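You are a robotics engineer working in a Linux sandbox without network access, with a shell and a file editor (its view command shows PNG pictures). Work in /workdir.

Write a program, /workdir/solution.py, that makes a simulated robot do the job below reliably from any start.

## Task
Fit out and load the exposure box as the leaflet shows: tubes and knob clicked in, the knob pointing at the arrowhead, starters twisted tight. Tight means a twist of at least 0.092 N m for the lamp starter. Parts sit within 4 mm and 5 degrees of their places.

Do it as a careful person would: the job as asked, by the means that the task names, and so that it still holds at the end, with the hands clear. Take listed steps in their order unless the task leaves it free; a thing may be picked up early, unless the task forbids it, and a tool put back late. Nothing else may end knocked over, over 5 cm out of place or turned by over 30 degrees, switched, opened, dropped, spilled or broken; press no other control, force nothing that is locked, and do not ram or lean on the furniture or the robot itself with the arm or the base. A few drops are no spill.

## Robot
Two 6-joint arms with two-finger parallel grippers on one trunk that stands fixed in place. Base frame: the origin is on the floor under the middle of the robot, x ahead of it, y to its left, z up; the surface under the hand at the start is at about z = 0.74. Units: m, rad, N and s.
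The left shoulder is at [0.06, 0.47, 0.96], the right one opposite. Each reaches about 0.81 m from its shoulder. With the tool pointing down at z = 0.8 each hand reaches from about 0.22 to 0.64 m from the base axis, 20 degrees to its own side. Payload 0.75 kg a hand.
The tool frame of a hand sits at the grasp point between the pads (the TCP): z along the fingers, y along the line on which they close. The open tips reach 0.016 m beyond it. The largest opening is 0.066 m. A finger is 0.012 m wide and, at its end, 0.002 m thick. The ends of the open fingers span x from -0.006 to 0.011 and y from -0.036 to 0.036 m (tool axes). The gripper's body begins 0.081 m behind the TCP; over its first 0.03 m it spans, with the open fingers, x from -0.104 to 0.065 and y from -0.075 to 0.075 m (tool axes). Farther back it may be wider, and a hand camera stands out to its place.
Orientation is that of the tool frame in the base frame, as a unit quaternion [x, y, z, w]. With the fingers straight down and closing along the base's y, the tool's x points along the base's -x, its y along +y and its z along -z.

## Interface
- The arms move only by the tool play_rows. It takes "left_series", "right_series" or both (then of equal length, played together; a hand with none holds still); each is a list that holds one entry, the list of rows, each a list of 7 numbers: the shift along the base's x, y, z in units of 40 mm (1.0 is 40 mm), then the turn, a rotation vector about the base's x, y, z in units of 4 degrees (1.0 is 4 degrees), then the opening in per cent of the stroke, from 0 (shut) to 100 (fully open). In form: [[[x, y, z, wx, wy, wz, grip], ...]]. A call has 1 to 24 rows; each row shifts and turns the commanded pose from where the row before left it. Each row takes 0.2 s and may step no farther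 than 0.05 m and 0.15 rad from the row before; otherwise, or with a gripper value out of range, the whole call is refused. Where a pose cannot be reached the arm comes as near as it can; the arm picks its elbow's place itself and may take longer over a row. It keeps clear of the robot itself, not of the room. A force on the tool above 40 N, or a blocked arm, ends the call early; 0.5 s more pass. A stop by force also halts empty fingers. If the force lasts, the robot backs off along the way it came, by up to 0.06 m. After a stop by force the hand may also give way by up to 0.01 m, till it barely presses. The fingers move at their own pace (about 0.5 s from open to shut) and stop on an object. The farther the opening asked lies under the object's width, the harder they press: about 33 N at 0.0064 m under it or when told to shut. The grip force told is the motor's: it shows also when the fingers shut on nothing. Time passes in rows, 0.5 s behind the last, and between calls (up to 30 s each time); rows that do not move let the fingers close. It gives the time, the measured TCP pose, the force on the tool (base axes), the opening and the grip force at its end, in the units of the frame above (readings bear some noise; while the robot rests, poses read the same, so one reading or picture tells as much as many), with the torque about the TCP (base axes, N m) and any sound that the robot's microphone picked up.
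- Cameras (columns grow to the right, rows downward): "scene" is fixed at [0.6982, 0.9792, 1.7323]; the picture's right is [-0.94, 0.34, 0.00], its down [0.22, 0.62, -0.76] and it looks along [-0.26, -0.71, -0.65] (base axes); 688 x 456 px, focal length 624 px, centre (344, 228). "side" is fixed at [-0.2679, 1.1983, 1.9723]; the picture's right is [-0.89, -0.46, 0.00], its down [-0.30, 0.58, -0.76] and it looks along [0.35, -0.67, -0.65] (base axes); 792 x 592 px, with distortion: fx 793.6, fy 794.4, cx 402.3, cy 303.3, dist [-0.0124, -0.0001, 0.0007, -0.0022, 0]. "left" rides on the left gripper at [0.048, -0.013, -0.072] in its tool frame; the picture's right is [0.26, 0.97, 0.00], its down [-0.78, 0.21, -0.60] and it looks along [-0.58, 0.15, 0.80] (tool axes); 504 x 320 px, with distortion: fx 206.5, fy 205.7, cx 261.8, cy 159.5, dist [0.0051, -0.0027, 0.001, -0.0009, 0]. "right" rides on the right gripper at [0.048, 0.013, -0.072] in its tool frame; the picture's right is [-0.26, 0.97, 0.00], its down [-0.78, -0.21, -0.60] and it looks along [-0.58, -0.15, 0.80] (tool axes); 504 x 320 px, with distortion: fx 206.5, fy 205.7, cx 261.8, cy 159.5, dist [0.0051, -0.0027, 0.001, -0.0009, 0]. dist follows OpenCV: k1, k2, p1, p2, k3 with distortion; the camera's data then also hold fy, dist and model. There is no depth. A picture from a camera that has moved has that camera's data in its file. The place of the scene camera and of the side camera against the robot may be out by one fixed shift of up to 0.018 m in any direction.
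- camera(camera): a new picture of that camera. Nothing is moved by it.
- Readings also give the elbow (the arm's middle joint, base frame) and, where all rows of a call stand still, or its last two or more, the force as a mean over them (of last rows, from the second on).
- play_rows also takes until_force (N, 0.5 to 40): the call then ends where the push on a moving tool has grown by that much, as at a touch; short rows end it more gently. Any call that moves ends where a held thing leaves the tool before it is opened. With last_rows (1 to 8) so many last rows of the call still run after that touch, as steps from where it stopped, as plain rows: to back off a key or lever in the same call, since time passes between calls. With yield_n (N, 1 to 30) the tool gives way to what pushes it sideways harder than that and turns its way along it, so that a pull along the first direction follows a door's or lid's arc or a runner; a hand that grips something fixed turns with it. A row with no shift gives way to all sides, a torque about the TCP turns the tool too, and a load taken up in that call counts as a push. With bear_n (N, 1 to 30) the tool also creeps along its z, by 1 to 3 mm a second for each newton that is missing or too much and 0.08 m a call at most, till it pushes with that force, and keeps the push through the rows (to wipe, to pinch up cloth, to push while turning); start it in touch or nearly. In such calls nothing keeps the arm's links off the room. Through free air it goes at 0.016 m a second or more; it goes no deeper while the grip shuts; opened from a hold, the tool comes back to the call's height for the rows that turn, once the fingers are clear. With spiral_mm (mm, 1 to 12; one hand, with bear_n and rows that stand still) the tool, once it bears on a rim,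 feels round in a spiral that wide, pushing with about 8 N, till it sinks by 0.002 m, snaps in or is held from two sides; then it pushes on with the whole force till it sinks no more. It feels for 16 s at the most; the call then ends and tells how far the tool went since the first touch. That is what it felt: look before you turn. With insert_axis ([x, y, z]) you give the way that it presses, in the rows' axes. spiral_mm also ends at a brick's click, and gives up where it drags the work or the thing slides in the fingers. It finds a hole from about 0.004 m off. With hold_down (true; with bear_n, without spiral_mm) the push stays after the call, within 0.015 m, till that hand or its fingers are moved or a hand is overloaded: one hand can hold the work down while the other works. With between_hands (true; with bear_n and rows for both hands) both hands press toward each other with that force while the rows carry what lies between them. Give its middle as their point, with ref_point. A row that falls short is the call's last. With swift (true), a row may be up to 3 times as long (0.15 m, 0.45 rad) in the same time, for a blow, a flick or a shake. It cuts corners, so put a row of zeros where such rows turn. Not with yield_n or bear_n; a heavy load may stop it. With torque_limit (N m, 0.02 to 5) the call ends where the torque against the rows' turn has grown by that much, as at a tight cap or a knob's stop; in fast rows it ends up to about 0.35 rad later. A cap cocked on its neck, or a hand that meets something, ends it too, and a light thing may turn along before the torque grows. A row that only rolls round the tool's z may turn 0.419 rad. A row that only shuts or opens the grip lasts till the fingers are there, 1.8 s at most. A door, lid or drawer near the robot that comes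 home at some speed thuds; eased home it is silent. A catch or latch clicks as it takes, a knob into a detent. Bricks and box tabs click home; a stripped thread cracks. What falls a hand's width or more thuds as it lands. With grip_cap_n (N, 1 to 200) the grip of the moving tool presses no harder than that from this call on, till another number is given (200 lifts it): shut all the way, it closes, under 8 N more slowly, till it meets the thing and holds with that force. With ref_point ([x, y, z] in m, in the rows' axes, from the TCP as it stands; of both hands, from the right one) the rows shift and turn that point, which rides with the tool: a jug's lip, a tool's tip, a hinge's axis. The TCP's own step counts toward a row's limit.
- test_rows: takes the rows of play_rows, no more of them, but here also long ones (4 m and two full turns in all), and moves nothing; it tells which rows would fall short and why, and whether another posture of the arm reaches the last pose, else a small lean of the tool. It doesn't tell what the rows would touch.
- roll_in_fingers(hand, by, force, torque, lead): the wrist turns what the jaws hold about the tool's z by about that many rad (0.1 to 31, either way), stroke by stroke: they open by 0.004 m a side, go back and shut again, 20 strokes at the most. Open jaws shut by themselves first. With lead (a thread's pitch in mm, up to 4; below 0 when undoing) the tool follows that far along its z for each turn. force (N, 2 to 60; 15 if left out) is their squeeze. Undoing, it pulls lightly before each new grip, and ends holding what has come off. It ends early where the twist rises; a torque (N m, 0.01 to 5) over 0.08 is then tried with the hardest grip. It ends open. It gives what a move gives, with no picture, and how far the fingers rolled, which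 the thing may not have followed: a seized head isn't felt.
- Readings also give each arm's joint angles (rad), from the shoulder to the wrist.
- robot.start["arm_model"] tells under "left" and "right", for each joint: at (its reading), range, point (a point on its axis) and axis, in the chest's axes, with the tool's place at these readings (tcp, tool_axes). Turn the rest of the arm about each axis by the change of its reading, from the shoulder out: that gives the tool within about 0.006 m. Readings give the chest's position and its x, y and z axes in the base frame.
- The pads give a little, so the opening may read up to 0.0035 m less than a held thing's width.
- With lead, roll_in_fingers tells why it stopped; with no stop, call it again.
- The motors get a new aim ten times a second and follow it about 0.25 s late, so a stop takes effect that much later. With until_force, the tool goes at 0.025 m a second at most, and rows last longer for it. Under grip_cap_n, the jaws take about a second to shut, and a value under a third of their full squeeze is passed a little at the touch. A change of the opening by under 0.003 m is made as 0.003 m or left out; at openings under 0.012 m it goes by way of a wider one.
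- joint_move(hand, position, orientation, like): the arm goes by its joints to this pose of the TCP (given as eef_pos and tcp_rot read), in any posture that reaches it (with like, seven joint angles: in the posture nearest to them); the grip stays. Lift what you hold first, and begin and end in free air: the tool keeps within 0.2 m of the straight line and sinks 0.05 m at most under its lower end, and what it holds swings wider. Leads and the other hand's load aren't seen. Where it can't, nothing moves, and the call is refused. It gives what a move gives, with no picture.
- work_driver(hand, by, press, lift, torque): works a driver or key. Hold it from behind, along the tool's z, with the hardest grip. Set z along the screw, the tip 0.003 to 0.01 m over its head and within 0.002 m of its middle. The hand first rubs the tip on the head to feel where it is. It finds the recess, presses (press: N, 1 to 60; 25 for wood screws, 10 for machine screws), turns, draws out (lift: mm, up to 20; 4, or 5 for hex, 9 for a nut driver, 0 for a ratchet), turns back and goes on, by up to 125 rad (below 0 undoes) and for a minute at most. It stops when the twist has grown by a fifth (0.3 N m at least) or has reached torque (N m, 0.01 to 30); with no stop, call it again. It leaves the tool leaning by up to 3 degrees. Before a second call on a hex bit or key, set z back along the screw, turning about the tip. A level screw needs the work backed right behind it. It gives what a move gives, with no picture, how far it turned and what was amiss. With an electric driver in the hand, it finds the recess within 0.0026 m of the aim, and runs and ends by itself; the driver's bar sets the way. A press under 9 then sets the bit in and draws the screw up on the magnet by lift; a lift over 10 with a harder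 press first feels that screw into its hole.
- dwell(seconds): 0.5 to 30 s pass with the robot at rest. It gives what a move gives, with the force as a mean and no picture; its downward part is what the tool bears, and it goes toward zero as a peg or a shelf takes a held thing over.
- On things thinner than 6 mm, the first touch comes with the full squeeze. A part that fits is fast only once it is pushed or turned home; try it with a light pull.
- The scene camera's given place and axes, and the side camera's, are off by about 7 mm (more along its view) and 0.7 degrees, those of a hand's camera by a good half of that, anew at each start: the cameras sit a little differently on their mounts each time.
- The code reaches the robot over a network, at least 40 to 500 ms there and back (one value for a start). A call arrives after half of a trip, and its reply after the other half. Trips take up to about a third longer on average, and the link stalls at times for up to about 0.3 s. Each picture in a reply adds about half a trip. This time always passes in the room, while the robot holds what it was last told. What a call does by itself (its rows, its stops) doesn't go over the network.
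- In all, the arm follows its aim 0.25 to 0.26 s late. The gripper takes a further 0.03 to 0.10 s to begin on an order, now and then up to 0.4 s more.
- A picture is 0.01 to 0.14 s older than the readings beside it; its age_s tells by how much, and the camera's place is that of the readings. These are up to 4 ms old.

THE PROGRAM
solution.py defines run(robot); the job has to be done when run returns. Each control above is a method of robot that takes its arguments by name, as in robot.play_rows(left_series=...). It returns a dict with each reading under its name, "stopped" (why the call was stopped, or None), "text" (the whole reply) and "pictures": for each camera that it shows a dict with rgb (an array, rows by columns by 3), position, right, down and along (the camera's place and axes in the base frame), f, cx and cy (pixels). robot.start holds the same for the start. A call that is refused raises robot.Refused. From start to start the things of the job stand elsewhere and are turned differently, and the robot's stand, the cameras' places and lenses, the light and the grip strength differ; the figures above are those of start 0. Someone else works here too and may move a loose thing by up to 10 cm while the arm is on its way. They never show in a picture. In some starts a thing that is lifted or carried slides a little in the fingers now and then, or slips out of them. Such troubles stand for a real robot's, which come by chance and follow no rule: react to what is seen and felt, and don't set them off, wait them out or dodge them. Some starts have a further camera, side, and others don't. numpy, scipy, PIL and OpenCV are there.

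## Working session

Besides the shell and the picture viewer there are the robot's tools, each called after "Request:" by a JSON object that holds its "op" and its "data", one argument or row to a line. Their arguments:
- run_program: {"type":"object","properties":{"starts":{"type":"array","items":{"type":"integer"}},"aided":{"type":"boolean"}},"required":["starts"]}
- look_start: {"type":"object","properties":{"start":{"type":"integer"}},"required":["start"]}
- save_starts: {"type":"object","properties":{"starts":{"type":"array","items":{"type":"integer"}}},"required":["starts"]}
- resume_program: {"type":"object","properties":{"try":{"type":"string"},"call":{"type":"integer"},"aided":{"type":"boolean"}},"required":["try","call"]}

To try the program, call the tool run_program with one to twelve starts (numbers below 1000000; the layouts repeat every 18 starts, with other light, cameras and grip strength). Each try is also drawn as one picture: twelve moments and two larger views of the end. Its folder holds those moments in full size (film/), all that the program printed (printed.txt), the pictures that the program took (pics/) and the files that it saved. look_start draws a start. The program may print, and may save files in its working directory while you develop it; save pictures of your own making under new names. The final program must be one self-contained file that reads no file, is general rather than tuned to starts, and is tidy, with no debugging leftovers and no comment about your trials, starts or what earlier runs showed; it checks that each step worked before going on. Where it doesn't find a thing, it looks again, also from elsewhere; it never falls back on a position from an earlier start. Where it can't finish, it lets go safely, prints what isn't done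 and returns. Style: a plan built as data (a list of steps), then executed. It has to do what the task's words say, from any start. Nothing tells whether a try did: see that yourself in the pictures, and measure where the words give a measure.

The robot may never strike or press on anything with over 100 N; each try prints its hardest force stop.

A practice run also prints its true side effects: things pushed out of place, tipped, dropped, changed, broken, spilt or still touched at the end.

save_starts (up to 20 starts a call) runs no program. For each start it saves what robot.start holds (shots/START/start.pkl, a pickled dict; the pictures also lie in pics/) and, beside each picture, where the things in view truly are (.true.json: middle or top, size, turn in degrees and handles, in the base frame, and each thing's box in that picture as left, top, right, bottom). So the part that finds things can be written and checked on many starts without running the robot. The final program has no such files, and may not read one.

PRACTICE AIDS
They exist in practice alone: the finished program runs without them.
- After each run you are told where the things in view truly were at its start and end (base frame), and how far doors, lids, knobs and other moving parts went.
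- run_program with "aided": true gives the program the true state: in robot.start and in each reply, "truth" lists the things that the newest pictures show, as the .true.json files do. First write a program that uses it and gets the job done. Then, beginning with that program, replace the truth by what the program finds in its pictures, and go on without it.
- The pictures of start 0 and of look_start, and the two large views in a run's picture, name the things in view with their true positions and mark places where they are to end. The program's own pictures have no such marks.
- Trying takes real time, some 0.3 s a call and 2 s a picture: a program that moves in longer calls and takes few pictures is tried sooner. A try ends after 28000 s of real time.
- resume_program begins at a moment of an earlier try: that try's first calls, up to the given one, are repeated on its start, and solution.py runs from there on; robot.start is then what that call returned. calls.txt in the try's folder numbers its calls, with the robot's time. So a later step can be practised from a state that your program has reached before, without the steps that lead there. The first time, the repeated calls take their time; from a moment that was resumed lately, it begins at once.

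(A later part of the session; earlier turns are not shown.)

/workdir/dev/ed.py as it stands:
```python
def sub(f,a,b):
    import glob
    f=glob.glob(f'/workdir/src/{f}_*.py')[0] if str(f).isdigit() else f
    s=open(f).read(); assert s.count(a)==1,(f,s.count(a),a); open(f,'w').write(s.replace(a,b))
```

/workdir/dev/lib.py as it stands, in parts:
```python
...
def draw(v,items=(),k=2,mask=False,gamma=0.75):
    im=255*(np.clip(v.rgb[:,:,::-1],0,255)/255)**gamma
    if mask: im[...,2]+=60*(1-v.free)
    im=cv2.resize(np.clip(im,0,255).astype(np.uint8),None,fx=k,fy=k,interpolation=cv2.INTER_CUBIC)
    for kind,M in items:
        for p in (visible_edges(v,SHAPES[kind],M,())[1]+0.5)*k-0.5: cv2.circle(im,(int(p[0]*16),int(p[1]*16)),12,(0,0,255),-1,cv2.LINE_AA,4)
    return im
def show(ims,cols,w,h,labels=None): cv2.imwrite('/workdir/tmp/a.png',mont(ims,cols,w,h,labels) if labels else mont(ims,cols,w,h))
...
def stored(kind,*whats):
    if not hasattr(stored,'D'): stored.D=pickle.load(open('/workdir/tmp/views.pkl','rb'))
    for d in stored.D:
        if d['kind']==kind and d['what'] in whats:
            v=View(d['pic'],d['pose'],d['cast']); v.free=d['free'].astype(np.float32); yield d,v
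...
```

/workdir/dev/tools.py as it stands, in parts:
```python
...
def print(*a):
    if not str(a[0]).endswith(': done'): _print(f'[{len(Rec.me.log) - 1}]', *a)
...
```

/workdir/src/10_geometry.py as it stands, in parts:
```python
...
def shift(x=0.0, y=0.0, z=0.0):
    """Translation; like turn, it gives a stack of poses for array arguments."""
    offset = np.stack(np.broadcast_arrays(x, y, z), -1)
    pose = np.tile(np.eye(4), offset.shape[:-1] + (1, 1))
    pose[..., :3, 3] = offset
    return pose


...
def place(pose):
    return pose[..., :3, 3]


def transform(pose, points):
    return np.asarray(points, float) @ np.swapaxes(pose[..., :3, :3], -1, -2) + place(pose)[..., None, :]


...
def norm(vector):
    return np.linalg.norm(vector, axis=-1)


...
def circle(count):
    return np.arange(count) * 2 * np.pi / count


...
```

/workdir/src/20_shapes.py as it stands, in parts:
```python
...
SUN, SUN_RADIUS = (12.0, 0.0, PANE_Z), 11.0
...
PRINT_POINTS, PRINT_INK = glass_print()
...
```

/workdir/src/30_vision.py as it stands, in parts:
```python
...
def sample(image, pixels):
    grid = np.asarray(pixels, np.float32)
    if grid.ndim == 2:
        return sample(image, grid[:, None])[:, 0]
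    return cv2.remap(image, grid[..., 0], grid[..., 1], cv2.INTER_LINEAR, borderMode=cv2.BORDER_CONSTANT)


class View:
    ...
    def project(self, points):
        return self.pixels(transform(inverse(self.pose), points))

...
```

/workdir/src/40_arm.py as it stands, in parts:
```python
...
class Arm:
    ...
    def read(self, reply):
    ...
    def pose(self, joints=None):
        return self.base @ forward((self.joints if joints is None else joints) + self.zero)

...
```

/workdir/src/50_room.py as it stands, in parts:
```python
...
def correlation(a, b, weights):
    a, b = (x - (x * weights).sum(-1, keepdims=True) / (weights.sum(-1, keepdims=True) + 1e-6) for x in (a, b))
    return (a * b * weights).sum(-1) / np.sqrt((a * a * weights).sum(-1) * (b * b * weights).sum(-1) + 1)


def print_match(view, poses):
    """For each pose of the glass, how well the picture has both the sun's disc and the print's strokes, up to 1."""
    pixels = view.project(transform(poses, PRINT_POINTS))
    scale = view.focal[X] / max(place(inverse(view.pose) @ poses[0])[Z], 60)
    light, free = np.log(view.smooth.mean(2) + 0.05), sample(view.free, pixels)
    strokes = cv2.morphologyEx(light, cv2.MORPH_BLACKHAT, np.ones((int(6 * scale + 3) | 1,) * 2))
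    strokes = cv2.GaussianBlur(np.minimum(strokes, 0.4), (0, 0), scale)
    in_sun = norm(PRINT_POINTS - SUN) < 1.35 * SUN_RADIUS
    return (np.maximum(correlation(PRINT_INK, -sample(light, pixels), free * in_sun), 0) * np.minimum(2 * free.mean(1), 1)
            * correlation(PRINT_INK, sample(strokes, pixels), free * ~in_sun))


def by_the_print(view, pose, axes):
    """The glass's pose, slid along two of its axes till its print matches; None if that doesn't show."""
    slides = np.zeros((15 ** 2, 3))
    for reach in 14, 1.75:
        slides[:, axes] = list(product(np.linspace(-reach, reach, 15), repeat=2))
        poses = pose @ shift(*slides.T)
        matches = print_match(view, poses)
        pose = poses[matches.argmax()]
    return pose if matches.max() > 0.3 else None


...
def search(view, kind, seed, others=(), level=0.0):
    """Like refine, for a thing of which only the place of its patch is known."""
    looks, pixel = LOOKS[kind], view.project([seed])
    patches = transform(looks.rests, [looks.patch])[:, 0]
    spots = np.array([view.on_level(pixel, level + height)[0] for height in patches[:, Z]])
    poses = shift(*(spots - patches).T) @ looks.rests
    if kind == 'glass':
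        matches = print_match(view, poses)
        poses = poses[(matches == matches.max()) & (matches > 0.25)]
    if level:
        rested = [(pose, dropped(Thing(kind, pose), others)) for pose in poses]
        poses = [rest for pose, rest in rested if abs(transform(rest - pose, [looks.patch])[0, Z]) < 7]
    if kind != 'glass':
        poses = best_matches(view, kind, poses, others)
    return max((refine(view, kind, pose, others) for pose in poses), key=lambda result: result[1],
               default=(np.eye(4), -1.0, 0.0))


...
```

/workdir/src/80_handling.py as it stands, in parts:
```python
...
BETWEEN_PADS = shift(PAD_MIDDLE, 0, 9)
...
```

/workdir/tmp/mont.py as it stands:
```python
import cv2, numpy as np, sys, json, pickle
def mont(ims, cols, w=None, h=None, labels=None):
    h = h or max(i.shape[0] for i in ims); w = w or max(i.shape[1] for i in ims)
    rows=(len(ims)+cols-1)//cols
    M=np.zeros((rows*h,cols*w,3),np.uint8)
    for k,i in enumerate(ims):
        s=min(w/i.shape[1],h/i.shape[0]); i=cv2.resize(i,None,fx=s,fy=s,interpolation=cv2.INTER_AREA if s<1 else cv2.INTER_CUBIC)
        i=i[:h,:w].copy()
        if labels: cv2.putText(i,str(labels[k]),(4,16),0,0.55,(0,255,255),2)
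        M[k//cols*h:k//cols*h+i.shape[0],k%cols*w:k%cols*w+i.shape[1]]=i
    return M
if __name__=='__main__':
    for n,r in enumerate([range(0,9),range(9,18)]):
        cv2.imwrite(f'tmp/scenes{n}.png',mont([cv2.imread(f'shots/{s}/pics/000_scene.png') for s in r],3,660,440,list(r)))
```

```bash
cd /workdir && cat dev/tools.py dev/all.py dev/tr.py dev/mock.py; cat tmp/t63.py
```

```text
# development only
import pickle as _pk, time as _time, sys as _sys, traceback as _tb
np.set_printoptions(precision=0, suppress=True, linewidth=200, legacy="1.25")
def _callers():
    f, out = _sys._getframe(2), []
    while f:
        if f.f_code.co_name not in ('g', 'call', '<lambda>', '<module>'): out.append(f.f_code.co_name)
        if f.f_code.co_name == 'run': break
        f = f.f_back
    return out[::-1]
class Rec:
    def __init__(s, robot):
        s._r = robot; s.start = robot.start; s.Refused = robot.Refused; s.step = 'survey'; s.room = None
        s.log = [('start', {}, s._strip(robot.start), {})]; s.time = 0; s.first = 0; Rec.me = s
    def _strip(s, r):
        r = dict(r)
        if r.get('pictures'): r['pictures'] = {c: {k: v for k, v in p.items() if k != 'rgb'} for c, p in r['pictures'].items()}
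        return r
    def __getattr__(s, name):
        f = getattr(s._r, name)
        def call(**kw):
            r = f(**kw); s.log.append((name, kw, s._strip(r), dict(step=s.step, stack=_callers(), cpu=_time.process_time()))); s.time = r.get('time_s', s.time); return r
        return call
    def tag(s, **kw): s.log[-1][3].update(kw)
    def note(s, *a): s.log[-1][3].setdefault('notes', []).append(' '.join(map(str, a)))
    def save(s): _pk.dump(s.log, open('log.pkl', 'wb'))
def _wrap(cls, name, after):
    f = getattr(cls, name)
    def g(s, *a, **k):
        r = f(s, *a, **k); after(s, r, *a, **k); return r
    setattr(cls, name, g)
def _after(name, after):
    f = globals()[name]
    def g(*a, **k):
        r = f(*a, **k); after(r, *a, **k); return r
    globals()[name] = g
def _things(room): return room and [(t.kind, t.pose, t.fitted) for t in room.things]
_wrap(Arm, 'view', lambda s, v: s.robot.tag(side=s.side, joints=s.joints, gap=s.gap, pose=v.pose, mount=s.mount, zero=s.zero, base=s.base, cast=v.cast, held=s.held and (s.held.kind, s.held.pose), things=_things(s.robot.room)))
_wrap(Arm, 'command', lambda s, r, aims, **k: s.robot.tag(side=s.side, joints=s.joints, aim=s.aim, aims=np.array(aims), pose=s.pose(), held=s.held and (s.held.kind, s.held.pose)))
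_wrap(Arm, 'drive', lambda s, r, path, push=NO_PUSH, **k: s.robot.tag(path=np.array(path), push=push, goal=s.pose(path[-1])))
_wrap(Room, '__init__', lambda s, r: setattr(Rec.me, 'room', s))
_wrap(Room, 'update', lambda s, r, *a, **k: Rec.me.tag(things_after=_things(s)))
_wrap(Setback, '__init__', lambda s, r, text: Rec.me.note('SETBACK', text))
_after('look_in_hand', lambda v, arm: Rec.me.tag(held_after=arm.held.pose))
_after('as_seen', lambda M, view, room, arm, base: Rec.me.tag(as_seen=M))
_after('misfit', lambda r, *a: (Rec.me.note('misfit', *np.round(r[:3], 1), '|', *np.round(r[3:] / DEG, 1)), Rec.me.tag(misfit=r, goal=a[4], thing=(a[3].kind, a[3].pose))))
_after('follow_box', lambda r, room, view: (Rec.me.note('box', *np.round(place(room.box.pose)[:2], 1)), Rec.me.tag(box=room.box.pose)))
_after('next_leg', lambda l, arms, room, thing, *a: Rec.me.note('leg', l and (l.arm.side, GRASPS[thing.kind].index(l.grasp), l.grasp.width, round(angle_between(l.tool[:3, Z], -UP) / DEG), place(thing.pose), place(l.end), l.last)))
def true_pose(t):
    c = np.array(t['centre']) * 1000 - [0, 0, 740]; a = t['yaw'] * DEG; n = t['name']
    kind = next(k for k in ('box', 'leaflet', 'rest', 'tube', 'starter', 'knob', 'glass', 'screen', 'pad', 'weight', '') if k in n)
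    if kind == 'tube' or kind == 'starter' and 60 < t['tilt'] < 120: return kind, shift(*c) @ turn(Z, a) @ LYING
    if kind == 'starter': return kind, shift(*c) @ turn(Y, t['tilt'] * DEG)
    if kind == 'leaflet': return kind, shift(c[0], c[1], 0) @ turn(Z, a + 90 * DEG) @ shift(x=-96.5) @ turn(Y, 36 * DEG)
    return kind, shift(c[0], c[1], c[2] - 500 * t['size'][2]) @ turn(Z, a + 90 * DEG)
def extra(r):
    return [l for l in r['text'].split('\n') if l and not l.startswith(('left_', 'right_', 'time_s', 'chest', 'left joints', 'right joints'))]
def checkpoint(robot, name, arms, room):
    n = len(robot.log) - 1 + robot.first
    _pk.dump((n, [{k: (v.__dict__ if isinstance(v, (Thing, Grasp)) else v) for k, v in a.__dict__.items() if k != 'robot'} for a in arms], {k: ([t.__dict__ for t in v] if k == 'things' else v) for k, v in room.__dict__.items()}), open(f'ck_{n}_{name.replace(" ", "")}.pkl', 'wb'))
    return n
def restore(robot, path):
    robot.first, As, R = _pk.load(open(path, 'rb')); arms = []
    for d in As:
        a = Arm.__new__(Arm); a.__dict__.update(d); a.robot = robot; a.held = a.held and Thing(**a.held); a.grasp = a.grasp and Grasp(**a.grasp); arms.append(a)
    room = Room(); room.__dict__.update(R); room.things = [Thing(**t) for t in room.things]
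    return arms, room
_persist, _run = persist, run
def persist(arms, room, step):
    Rec.me.step = step.name; checkpoint(Rec.me, step.name, arms, room); Rec.me.tag(box=room.box.pose); Rec.me.save()
    return _persist(arms, room, step)
_print = print
def print(*a):
    if not str(a[0]).endswith(': done'): _print(f'[{len(Rec.me.log) - 1}]', *a)
def run(robot):
    robot = Rec(robot)
    try: globals().get('main', _run)(robot)
    finally: robot.save(); _print('time', robot.time, 'cpu', round(_time.process_time()), 'calls', len(robot.log))
# whole program, logged
"""trace: python dev/tr.py RUN [first last | step]"""
exec(open('/workdir/dev/lib.py').read())
np.set_printoptions(precision=1)
run=sys.argv[1]; log=load(run) if run!='mock' else pickle.load(open('/workdir/tmp/log.pkl','rb'))
a=sys.argv[2:]
tb=[true_pose(t)[1] for e in log for t in e[2].get('truth',[]) if 'box' in t['name']]; eb=[t['box'] for *_,t in log if 'box' in t]
W=eb[0]@inverse(tb[0]) if tb and eb else None
def V(v,d=1): return '('+','.join(f'{x:.{d}f}' for x in v)+')'
if not a:
    last=None
    for i,(n,kw,r,t) in enumerate(log):
        if t.get('step')!=last: last=t.get('step'); print(f"\n{i} t={r.get('time_s',0):.0f} cpu={t.get('cpu',0):.0f} {last}:",end=' ')
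        for x in t.get('notes',[]): print(f'[{i}]',x,end=' ')
        if r.get('stopped'): print(f'[{i}] STOP',r['stopped'][:40],end=' ')
    print(); sys.exit()
for i,(n,kw,r,t) in enumerate(log):
    if not (int(a[0])<=i<=int(a[1]) if a[0].isdigit() else t.get('step','').replace(' ','')==a[0]): continue
    st='>'.join(x for x in t.get('stack',[])[-4:] if x not in('command','drive','run','persist','carry_out','view')); s=t.get('side')
    o=f'{i} {s and s[0]} {st}'
    if n=='play_rows' and 'pose' not in t: continue
    if n=='play_rows':
        o+=' '+V(place(t['pose']))
        if 'goal' in t: o+=' err'+V(place(t['pose'])-place(t['goal']))
        if np.any(t.get('push',0)): o+=f" push{-t['push'][2]:.0f}"
        if 'travel' not in st: o+=' F'+V(r[s+'_contact_force'],0)+f" g{1000*r[s+'_finger_gap']:.1f}"
        if 'twist' in st: o+=f" Tz{r[s+'_wrist_torque'][2]:.2f} j6 {t['joints'][5]/DEG:.0f}"
        if t['held'] and 'travel' not in st: o+=' held'+V(place(t['pose']@t['held'][1]))
        if t['held'] and 'travel' not in st and W is not None and r.get('truth'):
            P=t['pose']@t['held'][1]; T=[(W@true_pose(x)[1],x['tilt']) for x in r['truth'] if true_pose(x)[0]==t['held'][0]]
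            if T: M,tl=min(T,key=lambda M:norm(place(M[0])-place(P))); o+=' true'+V(place(M))+f' {tl:.0f}'+(f' yaw{np.arctan2(M[1,0],M[0,0])/DEG:.0f}/{np.arctan2(P[1,0],P[0,0])/DEG:.0f}' if t['held'][0] in('knob','screen','pad','glass') else '')
        o+=' '.join(' '+l[:90] for l in r['text'].split('\n') if l.startswith('heard') or 'reach' in l)+(' STOP '+r['stopped'][:60] if r.get('stopped') else '')
    elif n=='camera':
        if 'as_seen' in t: o+=' seen'+V(place(t['as_seen']@t['pose']@inverse(t['mount']))-place(t['pose']@inverse(t['mount'])))
        if 'held_after' in t:
            d=difference(t['held_after'],t['held'][1]); o+=' inhand'+V(d[:3])+V(d[3:]/DEG)
            if W is not None:
                P=t['pose']@inverse(t['mount'])@t['held_after']; T=[W@M for k,M in map(true_pose,r['truth']) if k==t['held'][0]]
                if T: M=min(T,key=lambda M:norm(place(M)-place(P))); o+=' est-true'+V(place(P)-place(M))+' tilt%.1f'%min(x['tilt'] if true_pose(x)[0]==t['held'][0] and norm(place(W@true_pose(x)[1])-place(M))<.1 else 999 for x in r['truth'])
    print(o,*[x.replace('array','').replace('np.True_','T').replace('np.False_','F') for x in t.get('notes',[])])
"""smoke test: python dev/mock.py START  (kinematic robot, crude pictures)"""
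import sys, pickle, numpy as np, cv2, os
os.chdir('/workdir/tmp'); S={}; exec(compile(open('/workdir/solution.py').read(),'solution.py','exec'),S); globals().update({k:v for k,v in S.items() if k[0]!='_'})
exec(open('/workdir/dev/tools.py').read().split('def true_pose')[1].split('def extra')[0].join(['def true_pose','']))
RGB=dict(teal=(52,80,95),steel=(170,180,180),white=(225,228,222),paper=(215,220,215),wood=(190,150,85),dark=(50,52,50),lilac=(180,175,220),green=(70,145,95),pink=(190,90,140),brown=(150,88,55),red=(190,62,57),hole=(60,20,20),ply=(190,155,100),plastic=(225,228,222),black=(50,52,50),metal=(190,195,190),mirror=(120,110,95),pane=(112,108,92))
class Mock:
    class Refused(Exception): pass
    def __init__(s,k):
        s.start=pickle.load(open(f'/workdir/shots/{k}/start.pkl','rb')); import json,glob
        T={}
        for f in glob.glob(f'/workdir/shots/{k}/pics/*.true.json'):
            for t in json.load(open(f))['things']: T[t['name'],tuple(np.round(t['centre'],2))]=t
        s.start['truth']=list(T.values()); s.things=[Thing(*true_pose(t)) for t in T.values() if true_pose(t)[0] in SHAPES]; s.t=0
        s.A={c:Arm(s,c) for c in('left','right')}; s.cmd={c:forward(a.joints) for c,a in s.A.items()}; s.held={}
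        pass
    def reply(s,**k):
        r=dict(stopped=None,text='',time_s=s.t,**k)
        for c,a in s.A.items(): r.update({c+'_joint angles':np.insert(np.round(a.joints/.001534)*.001534*a.mirror,2,0),c+'_finger_gap':a.gap/1000,c+'_contact_force':[0,0,0],c+'_wrist_torque':[0,0,0],c+'_finger_force':0})
        return r
    def play_rows(s,**kw):
        fr=sys._getframe(); names=[]
        while fr: names.append(fr.f_code.co_name); fr=fr.f_back
        for c,a in s.A.items():
            for row in kw.get(c+'_series',[[]])[0]:
                v=np.array(row[:6])*np.repeat([40,4*DEG],3); assert norm(v[:3])<=50 and norm(v[3:])<=.15 and 0<=row[6]<=100 and len(kw[c+'_series'][0])<=24
                s.cmd[c]=displaced(s.cmd[c],v); q=backward(s.cmd[c]); a.joints=a.joints if 'push_till_click' in names else np.clip(a.joints,q-.95*a.leads(a.joints,np.ones(6),np.zeros(3)),q-.95*a.leads(a.joints,-np.ones(6),np.zeros(3))); s.t+=.2; g=row[6]*.66
                if c in s.held:
                    t,M=s.held[c]; t.pose=a.pose()@M
                    if g<=a.gap: continue
                    del s.held[c]
                if g<a.gap:
                    for t in s.things:
                        ys=np.linspace(-a.gap/2,a.gap/2,67); d=t.shape.distance(transform(inverse(t.pose)@a.pose(),np.c_[0*ys+3,ys,0*ys+11]))
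                        if t.kind not in('box','rest') and (d<0).any() and np.ptp(ys[d<0])>g:
                            g=np.ptp(ys[d<0]); s.held[c]=t,shift(y=-ys[d<0].mean())@inverse(a.pose())@t.pose
                a.gap=g
        s.t+=.7; r=s.reply()
        if 'push_till_click' in names: r['text']='heard: snap'
        if 'twist_tight' in names: r['left_wrist_torque']=r['right_wrist_torque']=[0,0,.25]
        return r
    def camera(s,camera):
        a=s.A[camera]; p=dict(s.start['pictures'][camera],dist=[0]*5); v=View(p,a.pose()@a.mount); s.t+=.5
        px=np.stack(np.meshgrid(np.arange(504.),np.arange(320.)),-1).reshape(-1,2); R=v.rays(px); P=v.on_level(px,0)
        im=np.where(((P[:,0]>190)&(P[:,0]<850)&(abs(P[:,1])<700))[:,None],(140.,117,94),(110.,130,125)); D=np.full(len(px),1e5)
        for t in s.things:
            M=inverse(t.pose)@v.pose; k=np.flatnonzero(norm(np.cross(unit(R),transform(inverse(M),[t.shape.middle])[0]))<t.shape.radius)
            if not len(k): continue
            d,c,f=map(np.concatenate,zip(*[t.shape.cast(place(M),R[kk]@M[:3,:3].T) for kk in np.array_split(k,len(k)//4000+1)])); h=d<D[k]; D[k[h]]=d[h]
            for n in set(c[h]): m=h&(c==n); im[k[m]]=np.outer(np.array([.7,.82,1,.88])[f[m]],RGB[n])
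        im=im.reshape(320,504,3).astype(np.uint8)
        for side in(-1,1):
            for part in(np.vstack([FINGER_TIP,FINGER_WAIST]),KNUCKLE): cv2.fillConvexPoly(im,cv2.convexHull((16*v.pixels(transform(inverse(a.mount),on_finger(part,a.gap,side)))).astype(np.int32)),(35,35,35),cv2.LINE_AA,4)
        return dict(pictures={camera:dict(p,rgb=im)},text='',stopped=None,truth=s.start['truth'])
    def __getattr__(s,n): return lambda **k: s.reply()
S['run'](Mock(int(sys.argv[1])))
# in-hand fit: KINDS [slides]; error in tool axes (x,y,z mm; tilt deg)
exec(open('/workdir/dev/lib.py').read())
if os.path.exists('/workdir/tmp/over.py'): exec(open('/workdir/tmp/over.py').read())
np.set_printoptions(precision=1)
V=os.environ.get('V')
for k in sys.argv[1].split(','):
    R={}
    for d,v in stored(k,'hand'):
        if d['n']>2 or (d['run'],d['i'])>('018_start29',500) and d['run']=='018_start29' and k=='glass': continue
        if k in('starter','tube') and d['i']%2: continue
        pads=d['tool']@BETWEEN_PADS; e0=place(d['prior'])-place(d['true'])
        base=d['prior'] if abs(e0[2])<4 else shift(z=-e0[2])@d['prior']
        cases={'none':d['prior']}
        if len(sys.argv)>2:
            lever=norm(Thing(k,base).middle-place(pads))+SHAPES[k].radius
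            cases.update(down4=shift(z=4)@base,down8=shift(z=8)@base,side5=shift(*(5*(-1)**d['i']*pads[:3,0]))@base,swing=pads@turn(Y,min(8/lever,.25)*(-1)**d['i'])@inverse(pads)@base)
        for name,prior in cases.items():
            P=fit_between_pads(v,Thing(k,prior),pads); tl=angle_between(P[:3,2],UP)/DEG
            e=[*((place(P)-place(d['true']))@d['tool'][:3,:3]),tl-d['tilt'] if k!='tube' else abs(tl-90)]
            R.setdefault(name,[]).append(e)
            if V and (max(abs(e[0]),abs(e[2]))>2.5 or abs(e[3])>4): print('   ',d['run'],d['i'],d['where'],name,np.array(e))
        R.setdefault('prior',[]).append([*(e0@d['tool'][:3,:3]),0])
    print(k,len(R['none']))
    for s,r in R.items():
        r=np.array(r); print(f'   {s:6s} med',np.median(r,0),'sd',r.std(0),'max',abs(r).max(0),'bad',((abs(r[:,0])>2.5)|(abs(r[:,2])>3.5)|(abs(r[:,3])>5)).sum())
```

```bash
cd /workdir && python - <<'P'
exec(open('dev/ed.py').read())
sub(50,"return pose if matches.max() > 0.3 else None","return pose if matches.max() > 0.5 else None")
sub(50,"(matches > 0.25)]","(matches > 0.4)]")
sub(50,"""    in_sun = norm(PRINT_POINTS - SUN) < 1.35 * SUN_RADIUS
    return (np.maximum(correlation(PRINT_INK, -sample(light, pixels), free * in_sun), 0) * np.minimum(2 * free.mean(1), 1)
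            * correlation(PRINT_INK, sample(strokes, pixels), free * ~in_sun))
""","""    in_sun = norm(PRINT_POINTS - SUN) < 1.35 * SUN_RADIUS
    disc = np.maximum(correlation(PRINT_INK, -sample(light, pixels), free * in_sun), 0)
    return disc * correlation(PRINT_INK, sample(strokes, pixels), free * ~in_sun) * np.minimum(2 * free.mean(1), 1)
""")
P
cat dev/lib.py; cat tmp/t86.py; ls tmp/over.py; time python tmp/t63.py glass 1
```

```text
"""loads the sources as one namespace, for offline work"""
import glob as _g, pickle, json, os, time, sys
sys.path.insert(0,'/workdir/tmp')
for _f in sorted(_g.glob('/workdir/src/[1-8]*.py')): exec(compile(open(_f).read(),_f,'exec'))
from mont import mont
np.set_printoptions(precision=2,suppress=True,linewidth=200)
def load(run): return pickle.load(open(f'/workdir/runs/{run}/log.pkl','rb'))
_maps={}
def picture(run,log,i,cam):
    if run not in _maps:
        m={}
        for c in('left','right','scene','side'):
            files=sorted(_g.glob(f'/workdir/runs/{run}/pics/*_{c}.png'),key=lambda f:int(os.path.basename(f).split('_')[0]))
            idx=[k for k,e in enumerate(log) if c in (e[2].get('pictures') or {})]
            m.update({(k,c):f for k,f in zip(idx[::-1],files[::-1])})
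        _maps[run]=m
    return dict(log[i][2]['pictures'][cam],rgb=cv2.imread(_maps[run][i,cam])[:,:,::-1].copy())
def draw(v,items=(),k=2,mask=False,gamma=0.75):
    im=255*(np.clip(v.rgb[:,:,::-1],0,255)/255)**gamma
    if mask: im[...,2]+=60*(1-v.free)
    im=cv2.resize(np.clip(im,0,255).astype(np.uint8),None,fx=k,fy=k,interpolation=cv2.INTER_CUBIC)
    for kind,M in items:
        for p in (visible_edges(v,SHAPES[kind],M,())[1]+0.5)*k-0.5: cv2.circle(im,(int(p[0]*16),int(p[1]*16)),12,(0,0,255),-1,cv2.LINE_AA,4)
    return im
def show(ims,cols,w,h,labels=None): cv2.imwrite('/workdir/tmp/a.png',mont(ims,cols,w,h,labels) if labels else mont(ims,cols,w,h))
def told(p):
    M=shift(*(np.array(p['position'])*1000-[0,0,740])); M[:3,:3]=Rotation.from_matrix(np.array([p['right'],p['down'],p['along']]).T).as_matrix(); return M
def tcp(r,s):
    M=shift(*(np.array(r[s+'_eef_pos'])*1000-[0,0,740])); M[:3,:3]=Rotation.from_quat(r[s+'_tcp_rot']).as_matrix(); return M
def plot(D,w=420,h=280,title='',dots=False,x=None):
    D=np.asarray(D,float).reshape(len(D),-1); im=np.full((h,w,3),255,np.uint8); lo,hi=min(D.min(),0),max(D.max(),0)+1e-9
    x=np.arange(len(D)) if x is None else np.asarray(x,float); xs=35+(x-x.min())/max(np.ptp(x),1e-9)*(w-45); fy=lambda y:h-12-(y-lo)/(hi-lo)*(h-30)
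    st=10**np.floor(np.log10((hi-lo)/2)); st*=2 if (hi-lo)/st>10 else 1
    for y in np.arange(np.ceil(lo/st)*st,hi,st): cv2.line(im,(30,int(fy(y))),(w,int(fy(y))),(215,215,215) if abs(y)>1e-9 else (0,0,0)); cv2.putText(im,f'{y:g}'[:5],(0,int(fy(y))+4),0,.38,(0,0,0))
    for c,d in zip([(0,0,220),(0,160,0),(220,0,0),(0,170,220),(200,0,200),(120,120,120)],D.T):
        P=np.c_[xs,fy(d)].astype(np.int32)
        if dots:
            for p in P: cv2.circle(im,tuple(p),2,c,-1)
        else: cv2.polylines(im,[P],False,c,1,cv2.LINE_AA)
    cv2.putText(im,f'{title} x:{x.min():.3g}..{x.max():.3g}',(40,12),0,.45,(0,0,0)); return im
exec(open('/workdir/dev/tools.py').read().split('def true_pose')[1].split('def extra')[0].join(['def true_pose','']))
_casts={}
def cast_of(run,log,side):
    if (run,side) not in _casts:
        c=[view_at(run,log,i,0).own_cast() for i in [i for i,e in enumerate(log) if e[0]=='camera' and e[1]['camera']==side][:18]]
        _casts[run,side]=np.median([x for x in c if x is not None],0)
    return _casts[run,side]
def views(run,whats,log=None):
    """(view, tags, true things in the estimated world) with the final calibration"""
    log=log or load(run); cal={t['side']:t['cal'] for _,_,_,t in log if 'cal' in t}
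    tb=[true_pose(t)[1] for e in log for t in e[2].get('truth',[]) if 'box' in t['name']][0]; W=views.W=cal["right"][3]@inverse(tb)
    for i,(n,kw,r,t) in enumerate(log):
        if n=='camera' and t.get('what') in whats:
            zero,base,mount=cal[t['side']][:3]; v=View(picture(run,log,i,t['side']),base@forward(t['joints']+zero)@mount,cast_of(run,log,t['side']))
            for side,part in product((-1,1),(np.vstack([FINGER_TIP,FINGER_WAIST,FINGER_ROOT]),KNUCKLE)): v.cover(transform(inverse(mount),on_finger(part,t['gap'],side)))
            T=[true_pose(x) for x in r['truth']]
            yield v,t,[Thing(k,W@M) for k,M in T if k in SHAPES]
def crop(v,items,k=3,pad=12):
    uv=np.vstack([v.project(transform(M,SHAPES[kd].points)) for kd,M in items]); lo=np.clip(uv.min(0)-pad,0,v.size-8).astype(int)*k; hi=np.clip(uv.max(0)+pad,8,v.size).astype(int)*k
    return draw(v,items,k)[lo[1]:hi[1],lo[0]:hi[0]]
RUNS8=[f'008_start{n}' for n in(0,2,3,6,10,15)]
def layout(k):
    """arms and a room from the truth of a saved start"""
    class R: start=pickle.load(open(f'/workdir/shots/{k}/start.pkl','rb'))
    T={}
    for f in _g.glob(f'/workdir/shots/{k}/pics/*.true.json'):
        for t in json.load(open(f))['things']: T[t['name'],tuple(np.round(t['centre'],2))]=t
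    room=Room(); room.things+=[Thing(*true_pose(t)) for t in T.values() if true_pose(t)[0] in SHAPES]
    room.box.fitted=True; room.bare=5.*((GRID[...,0]>room.box.pose[0,3]-200)&(abs(GRID[...,1])<650))
    for t in T.values():
        if "rest" in t["name"]: room.covered=9.*(abs(transform(inverse(true_pose(t)[1]),GRID)[...,:2])<52).all(-1)
    return [Arm(R,'left'),Arm(R,'right')],room
def shots_of(run,whats,log=None):
    """(index, view as the program had it, tags, true things in the estimated world)"""
    log=log or load(run); cal={t['side']:t['cal'] for _,_,_,t in log if 'cal' in t}
    tb=[true_pose(t)[1] for e in log for t in e[2].get('truth',[]) if 'box' in t['name']][0]; W=views.W=cal["right"][3]@inverse(tb)
    for i,(n,kw,r,t) in enumerate(log):
        if n=='camera' and t.get('what') in whats:
            v=View(picture(run,log,i,t['side']),t['pose'],cast_of(run,log,t['side']))
            for side,part in product((-1,1),(np.vstack([FINGER_TIP,FINGER_WAIST,FINGER_ROOT]),KNUCKLE)): v.cover(transform(inverse(t['mount']),on_finger(part,t['gap'],side)))
            yield i,v,t,[Thing(k,W@M) for k,M in map(true_pose,r['truth']) if k in SHAPES]

def view_at(run,log,i,cast=1):
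    """the picture of call i as the program had it"""
    t=log[i][3]; v=View(picture(run,log,i,t['side']),t['pose'],cast_of(run,log,t['side']) if cast else np.zeros(3)); v.joints=t['joints']
    for side,part in product((-1,1),(np.vstack([FINGER_TIP,FINGER_WAIST,FINGER_ROOT]),KNUCKLE)): v.cover(transform(inverse(t['mount']),on_finger(part,t['gap'],side)))
    return v
def world(log):
    """true -> estimated world"""
    return [t['box'] for *_,t in log if 'box' in t][0]@inverse([true_pose(t)[1] for e in log for t in e[2].get('truth',[]) if 'box' in t['name']][0])

def replay_view(a,run,log,i):
    """Arm.view of the present code on a logged picture"""
    t=log[i][3]; a.joints,a.gap=t['joints'],t['gap']
    class R:
        @staticmethod
        def camera(camera): return dict(pictures={camera:picture(run,log,i,camera)})
    a.robot=R; return a.view()
def stored(kind,*whats):
    if not hasattr(stored,'D'): stored.D=pickle.load(open('/workdir/tmp/views.pkl','rb'))
    for d in stored.D:
        if d['kind']==kind and d['what'] in whats:
            v=View(d['pic'],d['pose'],d['cast']); v.free=d['free'].astype(np.float32); yield d,v
def err_of(P,M):
    """error of P against truth M in the truth's axes (mm, deg), modulo half turns"""
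    e=to_vector(inverse(M)@P)
    if abs(e[5])>2: e=to_vector(inverse(M)@P@turn(Z,np.pi))
    return e*[1,1,1,1/DEG,1/DEG,1/DEG]
# discovery of the glass in single views
exec(open('/workdir/dev/lib.py').read())
D=pickle.load(open('tmp/glassviews.pkl','rb')); out=[]; last=None; t0=time.time()
for run,i,M,tl,T in D[int(sys.argv[1])::int(sys.argv[2])]:
    if run in('018_start18','018_start20'): continue
    if last!=run: log=load(run); last=run
    t=log[i][3]; dist=norm(place(t['pose'])-place(M))
    if dist>480 or i<30 or any(k=='screen' and norm(place(P)-place(M))<30 for k,P in T): continue
    v=view_at(run,log,i); fr=sample(v.free,v.project(transform(M,PRINT_POINTS))).mean()
    room=Room(); room.things=[Thing(k,P,f) for k,P,f in t['things'] if k!='glass' and f]; room.lost={'glass':1}
    room.update(v,['glass'])
    G=room.all('glass'); e=[to_vector(inverse(M)@g.pose)*[1,1,1,1/DEG,1/DEG,1/DEG] for g in G]
    seen=agreement(v,SHAPES['glass'],M)[1]
    bad=any(norm(x[:3])>6 or norm(x[3:])>3 for x in e)
    if bad or (not G and fr>.7 and seen>.62): print(run,i,round(dist),'z',round(M[2,3]),'print %.2f seen %.2f'%(fr,seen),np.round(e,1))
    if fr>.7 and seen>.62: out.append((len(G),bad))
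print(len(out),np.mean(out,0),time.time()-t0)
glass 17
   none   med [-0.5  0.5 -0.1 -0.5] sd [0.6 0.6 1.8 1.1] max [1.2 1.3 4.4 2.7] bad 1
   down4  med [-0.5  0.1 -0.3 -0.5] sd [0.8 0.8 2.6 1.2] max [1.7 1.3 5.7 2.7] bad 5
   down8  med [-0.2  0.1 -0.2 -0.5] sd [0.9 0.8 2.9 1.2] max [2.6 1.7 8.1 2.7] bad 3
   side5  med [-0.5  0.3 -0.1 -0.5] sd [0.9 0.6 1.7 1.1] max [2.8 1.3 4.4 2.7] bad 2
   swing  med [-0.1  0.5  0.3  1.1] sd [0.7 0.7 1.9 1. ] max [1.6 1.2 4.1 1.7] bad 1
   prior  med [-0.5  0.4 -1.2  0. ] sd [1.6 1.  2.8 0. ] max [3.9 1.5 8.2 0. ] bad 4ls: cannot access 'tmp/over.py': No such file or directory

real	0m11.068s
user	0m10.558s
sys	0m1.122s
```

```bash
cd /workdir && grep -n "def by_the_sun" -A22 tmp/src_ctx3/50_room.py; grep -n "def fit_between_pads" -A16 tmp/src_ctx3/80_handling.py; V=1 python tmp/t63.py glass 1
```

```text
38:def by_the_sun(view, poses):
39-    """Of these poses of the glass, the one whose sun lies on the dark disc in the picture; None if none does."""
40-    inner, outer = (view.project(transform(poses, SUN + place(turn(Z, circle(40)) @ shift(SUN_RADIUS + margin))))
41-                    for margin in (-0.8, 0.8))
42-    light = np.log(view.smooth.mean(2) + 0.05)
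43-    scores = (np.clip(sample(light, outer) - sample(light, inner), -0.2, 0.2) * sample(view.free, outer)).mean(1)
44-    good = poses[scores > scores.max() - 0.01]
45-    return good[norm(place(good) - place(good).mean(0)).argmin()] if scores.max() > 0.12 else None
46-
47-
48-def line_angle(view, pose):
49-    """By how much the knob's line, which is lighter than both its flanks, is turned from the x axis of this pose."""
50-    along, across = np.linspace(2.5, 12, 20), np.arange(-50, 51) / 10
51-    strip = np.stack(np.meshgrid(along, across, 16.8, indexing='ij'), -1).reshape(-1, 3)
52-    light, angle = np.log(view.smooth.mean(2) + 0.05), 0.0
53-    for angles in circle(60), np.zeros(1), np.zeros(1):
54-        profiles = sample(light, view.project(transform(pose @ turn(Z, angle + angles), strip)))
55-        profiles = profiles.reshape(len(angles), len(along), -1)
56-        slopes = profiles[..., 12:] - profiles[..., :-12]
57-        rising, falling = slopes[..., :-32], -slopes[..., 32:]
58-        best = np.minimum(rising, falling).mean(1).max(1).argmax()
59-        middles = across[22:-22][(rising + falling)[best].argmax(1)]
60-        good = np.abs(middles - np.polyval(np.polyfit(along, middles, 1), along)).argsort()[:17]
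22:def fit_between_pads(view, thing, pads):
23-    """The pose of a held thing, which may have slid or swung between the pads."""
24-    shape = LANDMARKS.get(thing.kind, thing.shape)
25-    if thing.kind == 'glass':
26-        slides = shift(0, *np.meshgrid(np.arange(-14, 14, 0.4), np.arange(-16, 10, 0.4)))
27-        if (pose := by_the_sun(view, combine(thing.pose, slides))) is not None:
28-            return fit(view, shape, pose, (1.5, 0.3, 2, 0.025, 0.02, 0.005), pads, (), (4, 3, 2.5))[0]
29-    lever = norm(thing.middle - place(pads)) + thing.shape.radius
30-    swings = pads @ turn(Y, np.array([-2, -1, 1, 2]) * min(5 / lever, 0.12)) @ inverse(pads)
31-    starts = np.vstack([shift(z=[0, -3, -6, -9]), shift(*np.outer(pads[:3, X], [-5, 5])), swings]) @ thing.pose
32-    fits = [fit(view, shape, pose, (2.5, 0.3, 1, 0.008, 2 / lever, 0.01), pads, (), (10, 6, 4, 3, 2.5))
33-            for pose in starts]
34-    merits = np.array([(met - 0.15).sum() * max(0.1, 0.5 + agreement(view, shape, pose)[0][0]) for pose, met in fits])
35-    pose = fits[merits.argmax() if merits.max() > 1.3 * merits[0] + 3 else 0][0]
36-    return pose @ turn(Z, line_angle(view, pose)) if thing.kind == 'knob' else pose
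37-
38-
    017_start3 340 lower_into none [-0.5 -0.5 -4.4 -0.8]
    017_start3 340 lower_into down4 [-0.4 -0.5 -4.4 -0.7]
    017_start3 340 lower_into down8 [-0.5 -0.5 -4.3 -1. ]
    017_start3 340 lower_into side5 [-0.5 -0.5 -4.4 -0.8]
    017_start3 340 lower_into swing [-0.3 -0.5 -4.1  1.2]
    018_start24 527 lower_into down8 [-0.9  1.7  2.8  1.4]
    018_start29 442 lower_into down4 [-1.7 -0.6 -5.  -0.9]
    018_start29 442 lower_into down8 [-2.6 -1.  -7.1 -0.9]
    018_start29 448 lower_into none [ 0.6  0.5 -3.4  1.2]
    018_start29 448 lower_into down4 [-1.4 -0.4 -5.7  2. ]
    018_start29 448 lower_into down8 [ 0.9 -1.  -8.1  1.9]
    018_start29 448 lower_into side5 [ 2.8  0.1 -3.   1.3]
    018_start29 448 lower_into swing [ 0.5  0.5 -3.4  1.5]
    020_start49 590 lower_into down4 [ 1.5 -1.3 -4.2 -0.8]
    020_start49 708 lower_into down4 [ 0.9 -0.8 -4.  -0.5]
glass 17
   none   med [-0.5  0.5 -0.1 -0.5] sd [0.6 0.6 1.8 1.1] max [1.2 1.3 4.4 2.7] bad 1
   down4  med [-0.5  0.1 -0.3 -0.5] sd [0.8 0.8 2.6 1.2] max [1.7 1.3 5.7 2.7] bad 5
   down8  med [-0.2  0.1 -0.2 -0.5] sd [0.9 0.8 2.9 1.2] max [2.6 1.7 8.1 2.7] bad 3
   side5  med [-0.5  0.3 -0.1 -0.5] sd [0.9 0.6 1.7 1.1] max [2.8 1.3 4.4 2.7] bad 2
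   swing  med [-0.1  0.5  0.3  1.1] sd [0.7 0.7 1.9 1. ] max [1.6 1.2 4.1 1.7] bad 1
   prior  med [-0.5  0.4 -1.2  0. ] sd [1.6 1.  2.8 0. ] max [3.9 1.5 8.2 0. ] bad 4
```

```bash
cd /workdir && cat > tmp/t90.py <<'P'
exec(open('/workdir/dev/lib.py').read())
ims=[];lab=[]
for d,v in stored('glass','hand'):
    if d['n']>2 or (d['run'],d['i'])>('018_start29',500) and d['run']=='018_start29': continue
    pads=d['tool']@BETWEEN_PADS
    e0=place(d['prior'])-place(d['true']); base=d['prior'] if abs(e0[2])<4 else shift(z=-e0[2])@d['prior']
    res=[]
    for prior in d['prior'],shift(z=4)@base,shift(z=8)@base:
        slides=np.zeros((225,3)); pose=prior
        for reach in 14,1.75:
            slides[:,[1,2]]=list(product(np.linspace(-reach,reach,15),repeat=2)); poses=pose@shift(*slides.T); m=print_match(v,poses); pose=poses[m.argmax()]
        res.append((round(m.max(),2),np.round(place(pose)-place(d['true']),1)))
    print(d['run'],d['i'],d['where'],res, 'free',sample(v.free,v.project(transform(d['true'],PRINT_POINTS))).mean().round(2))
    im=draw(v,[],2,True)
    for p in v.project(transform(d['true'],PRINT_POINTS[PRINT_INK>.5]))*2: cv2.circle(im,(int(p[0]),int(p[1])),1,(0,255,0),-1)
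    ims.append(im); lab.append(f"{d['run']} {d['i']}")
show(ims[:12],3,560,356,lab[:12])
P
python tmp/t90.py
```

```text
017_start3 340 lower_into [(np.float64(0.43), array([-1.3, -2.1,  2.4])), (np.float64(0.43), array([-1.3, -2.1,  2.4])), (np.float64(0.43), array([-1.3, -2. ,  2.4]))] free 0.73
017_start8 369 lower_into [(np.float64(0.84), array([ 1. , -0.3,  1.7])), (np.float64(0.85), array([ 1. , -0.2,  1.7])), (np.float64(0.84), array([ 1. , -0.2,  1.7]))] free 0.64
018_start24 520 lower_into [(np.float64(0.78), array([ 1.2,  1.4, -0.7])), (np.float64(0.78), array([ 1.1,  1.4, -0.7])), (np.float64(0.78), array([ 1.1,  1.4, -0.7]))] free 0.58
018_start24 527 lower_into [(np.float64(0.74), array([ 1.3,  0.3, -1.7])), (np.float64(0.74), array([ 1.5,  0.4, -2. ])), (np.float64(0.74), array([ 1.6,  0.4, -2.2]))] free 0.59
018_start29 442 lower_into [(np.float64(0.42), array([-0.6, -1.2,  0.3])), (np.float64(0.42), array([-0.6, -1.2,  0.3])), (np.float64(0.42), array([-0.6, -1.2,  0.3]))] free 0.82
018_start29 448 lower_into [(np.float64(0.4), array([-0.3, -1.2, -0.5])), (np.float64(0.4), array([-0.4, -1.4, -0.8])), (np.float64(0.4), array([-0.6, -1.5, -1. ]))] free 0.83
018_start30 404 lower_into [(np.float64(0.83), array([ 0.4, -0. , -0.8])), (np.float64(0.83), array([ 0.4, -0. , -0.8])), (np.float64(0.83), array([ 0.4,  0. , -0.8]))] free 0.69
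018_start30 412 lower_into [(np.float64(0.8), array([ 0.9, -0.2, -0.8])), (np.float64(0.8), array([ 1. , -0.2, -1.1])), (np.float64(0.8), array([ 1.2, -0.3, -1.1]))] free 0.69
018_start34 464 lower_into [(np.float64(0.82), array([ 0.8, -0.1, -0.1])), (np.float64(0.82), array([ 0.8, -0.1, -0.1])), (np.float64(0.82), array([ 0.8, -0. ,  0.1]))] free 0.7
020_start38 395 lower_into [(np.float64(0.78), array([ 1.4,  1.1, -1.3])), (np.float64(0.78), array([ 1.4,  1.3, -1.3])), (np.float64(0.78), array([ 1.4,  1.3, -1.3]))] free 0.67
020_start49 443 lower_into [(np.float64(0.39), array([-1.1, -1.4, -0.6])), (np.float64(0.39), array([-1.1, -1.4, -0.6])), (np.float64(0.39), array([-1.1, -1.4, -0.6]))] free 0.65
020_start49 449 lower_into [(np.float64(0.52), array([-1.2, -1.2, -1.1])), (np.float64(0.52), array([-1.1, -1.3, -1.1])), (np.float64(0.52), array([-1.1, -1.3, -1.1]))] free 0.65
020_start49 590 lower_into [(np.float64(0.44), array([-1.3, -0.9, -1.2])), (np.float64(0.44), array([-1.3, -0.9, -1.2])), (np.float64(0.44), array([-1.3, -0.9, -1.2]))] free 0.63
020_start49 600 lower_into [(np.float64(0.55), array([-0.7, -0.7,  0.3])), (np.float64(0.55), array([-0.7, -0.9,  0.3])), (np.float64(0.55), array([-0.7, -0.8,  0.3]))] free 0.65
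020_start49 708 lower_into [(np.float64(0.4), array([-1.1, -0.9, -0.2])), (np.float64(0.4), array([-1.2, -0.8, -0.2])), (np.float64(0.41), array([-1.2, -0.8, -0.2]))] free 0.65
020_start53 317 lower_into [(np.float64(0.74), array([ 0.9, -0.7, -2.1])), (np.float64(0.74), array([ 0.9, -0.7, -2.2])), (np.float64(0.74), array([ 0.9, -0.7, -2.2]))] free 0.77
020_start53 322 lower_into [(np.float64(0.81), array([ 1.5, -0.8, -0.6])), (np.float64(0.81), array([ 1.5, -1.1, -0.8])), (np.float64(0.81), array([ 1.5, -1.1, -0.8]))] free 0.78
```

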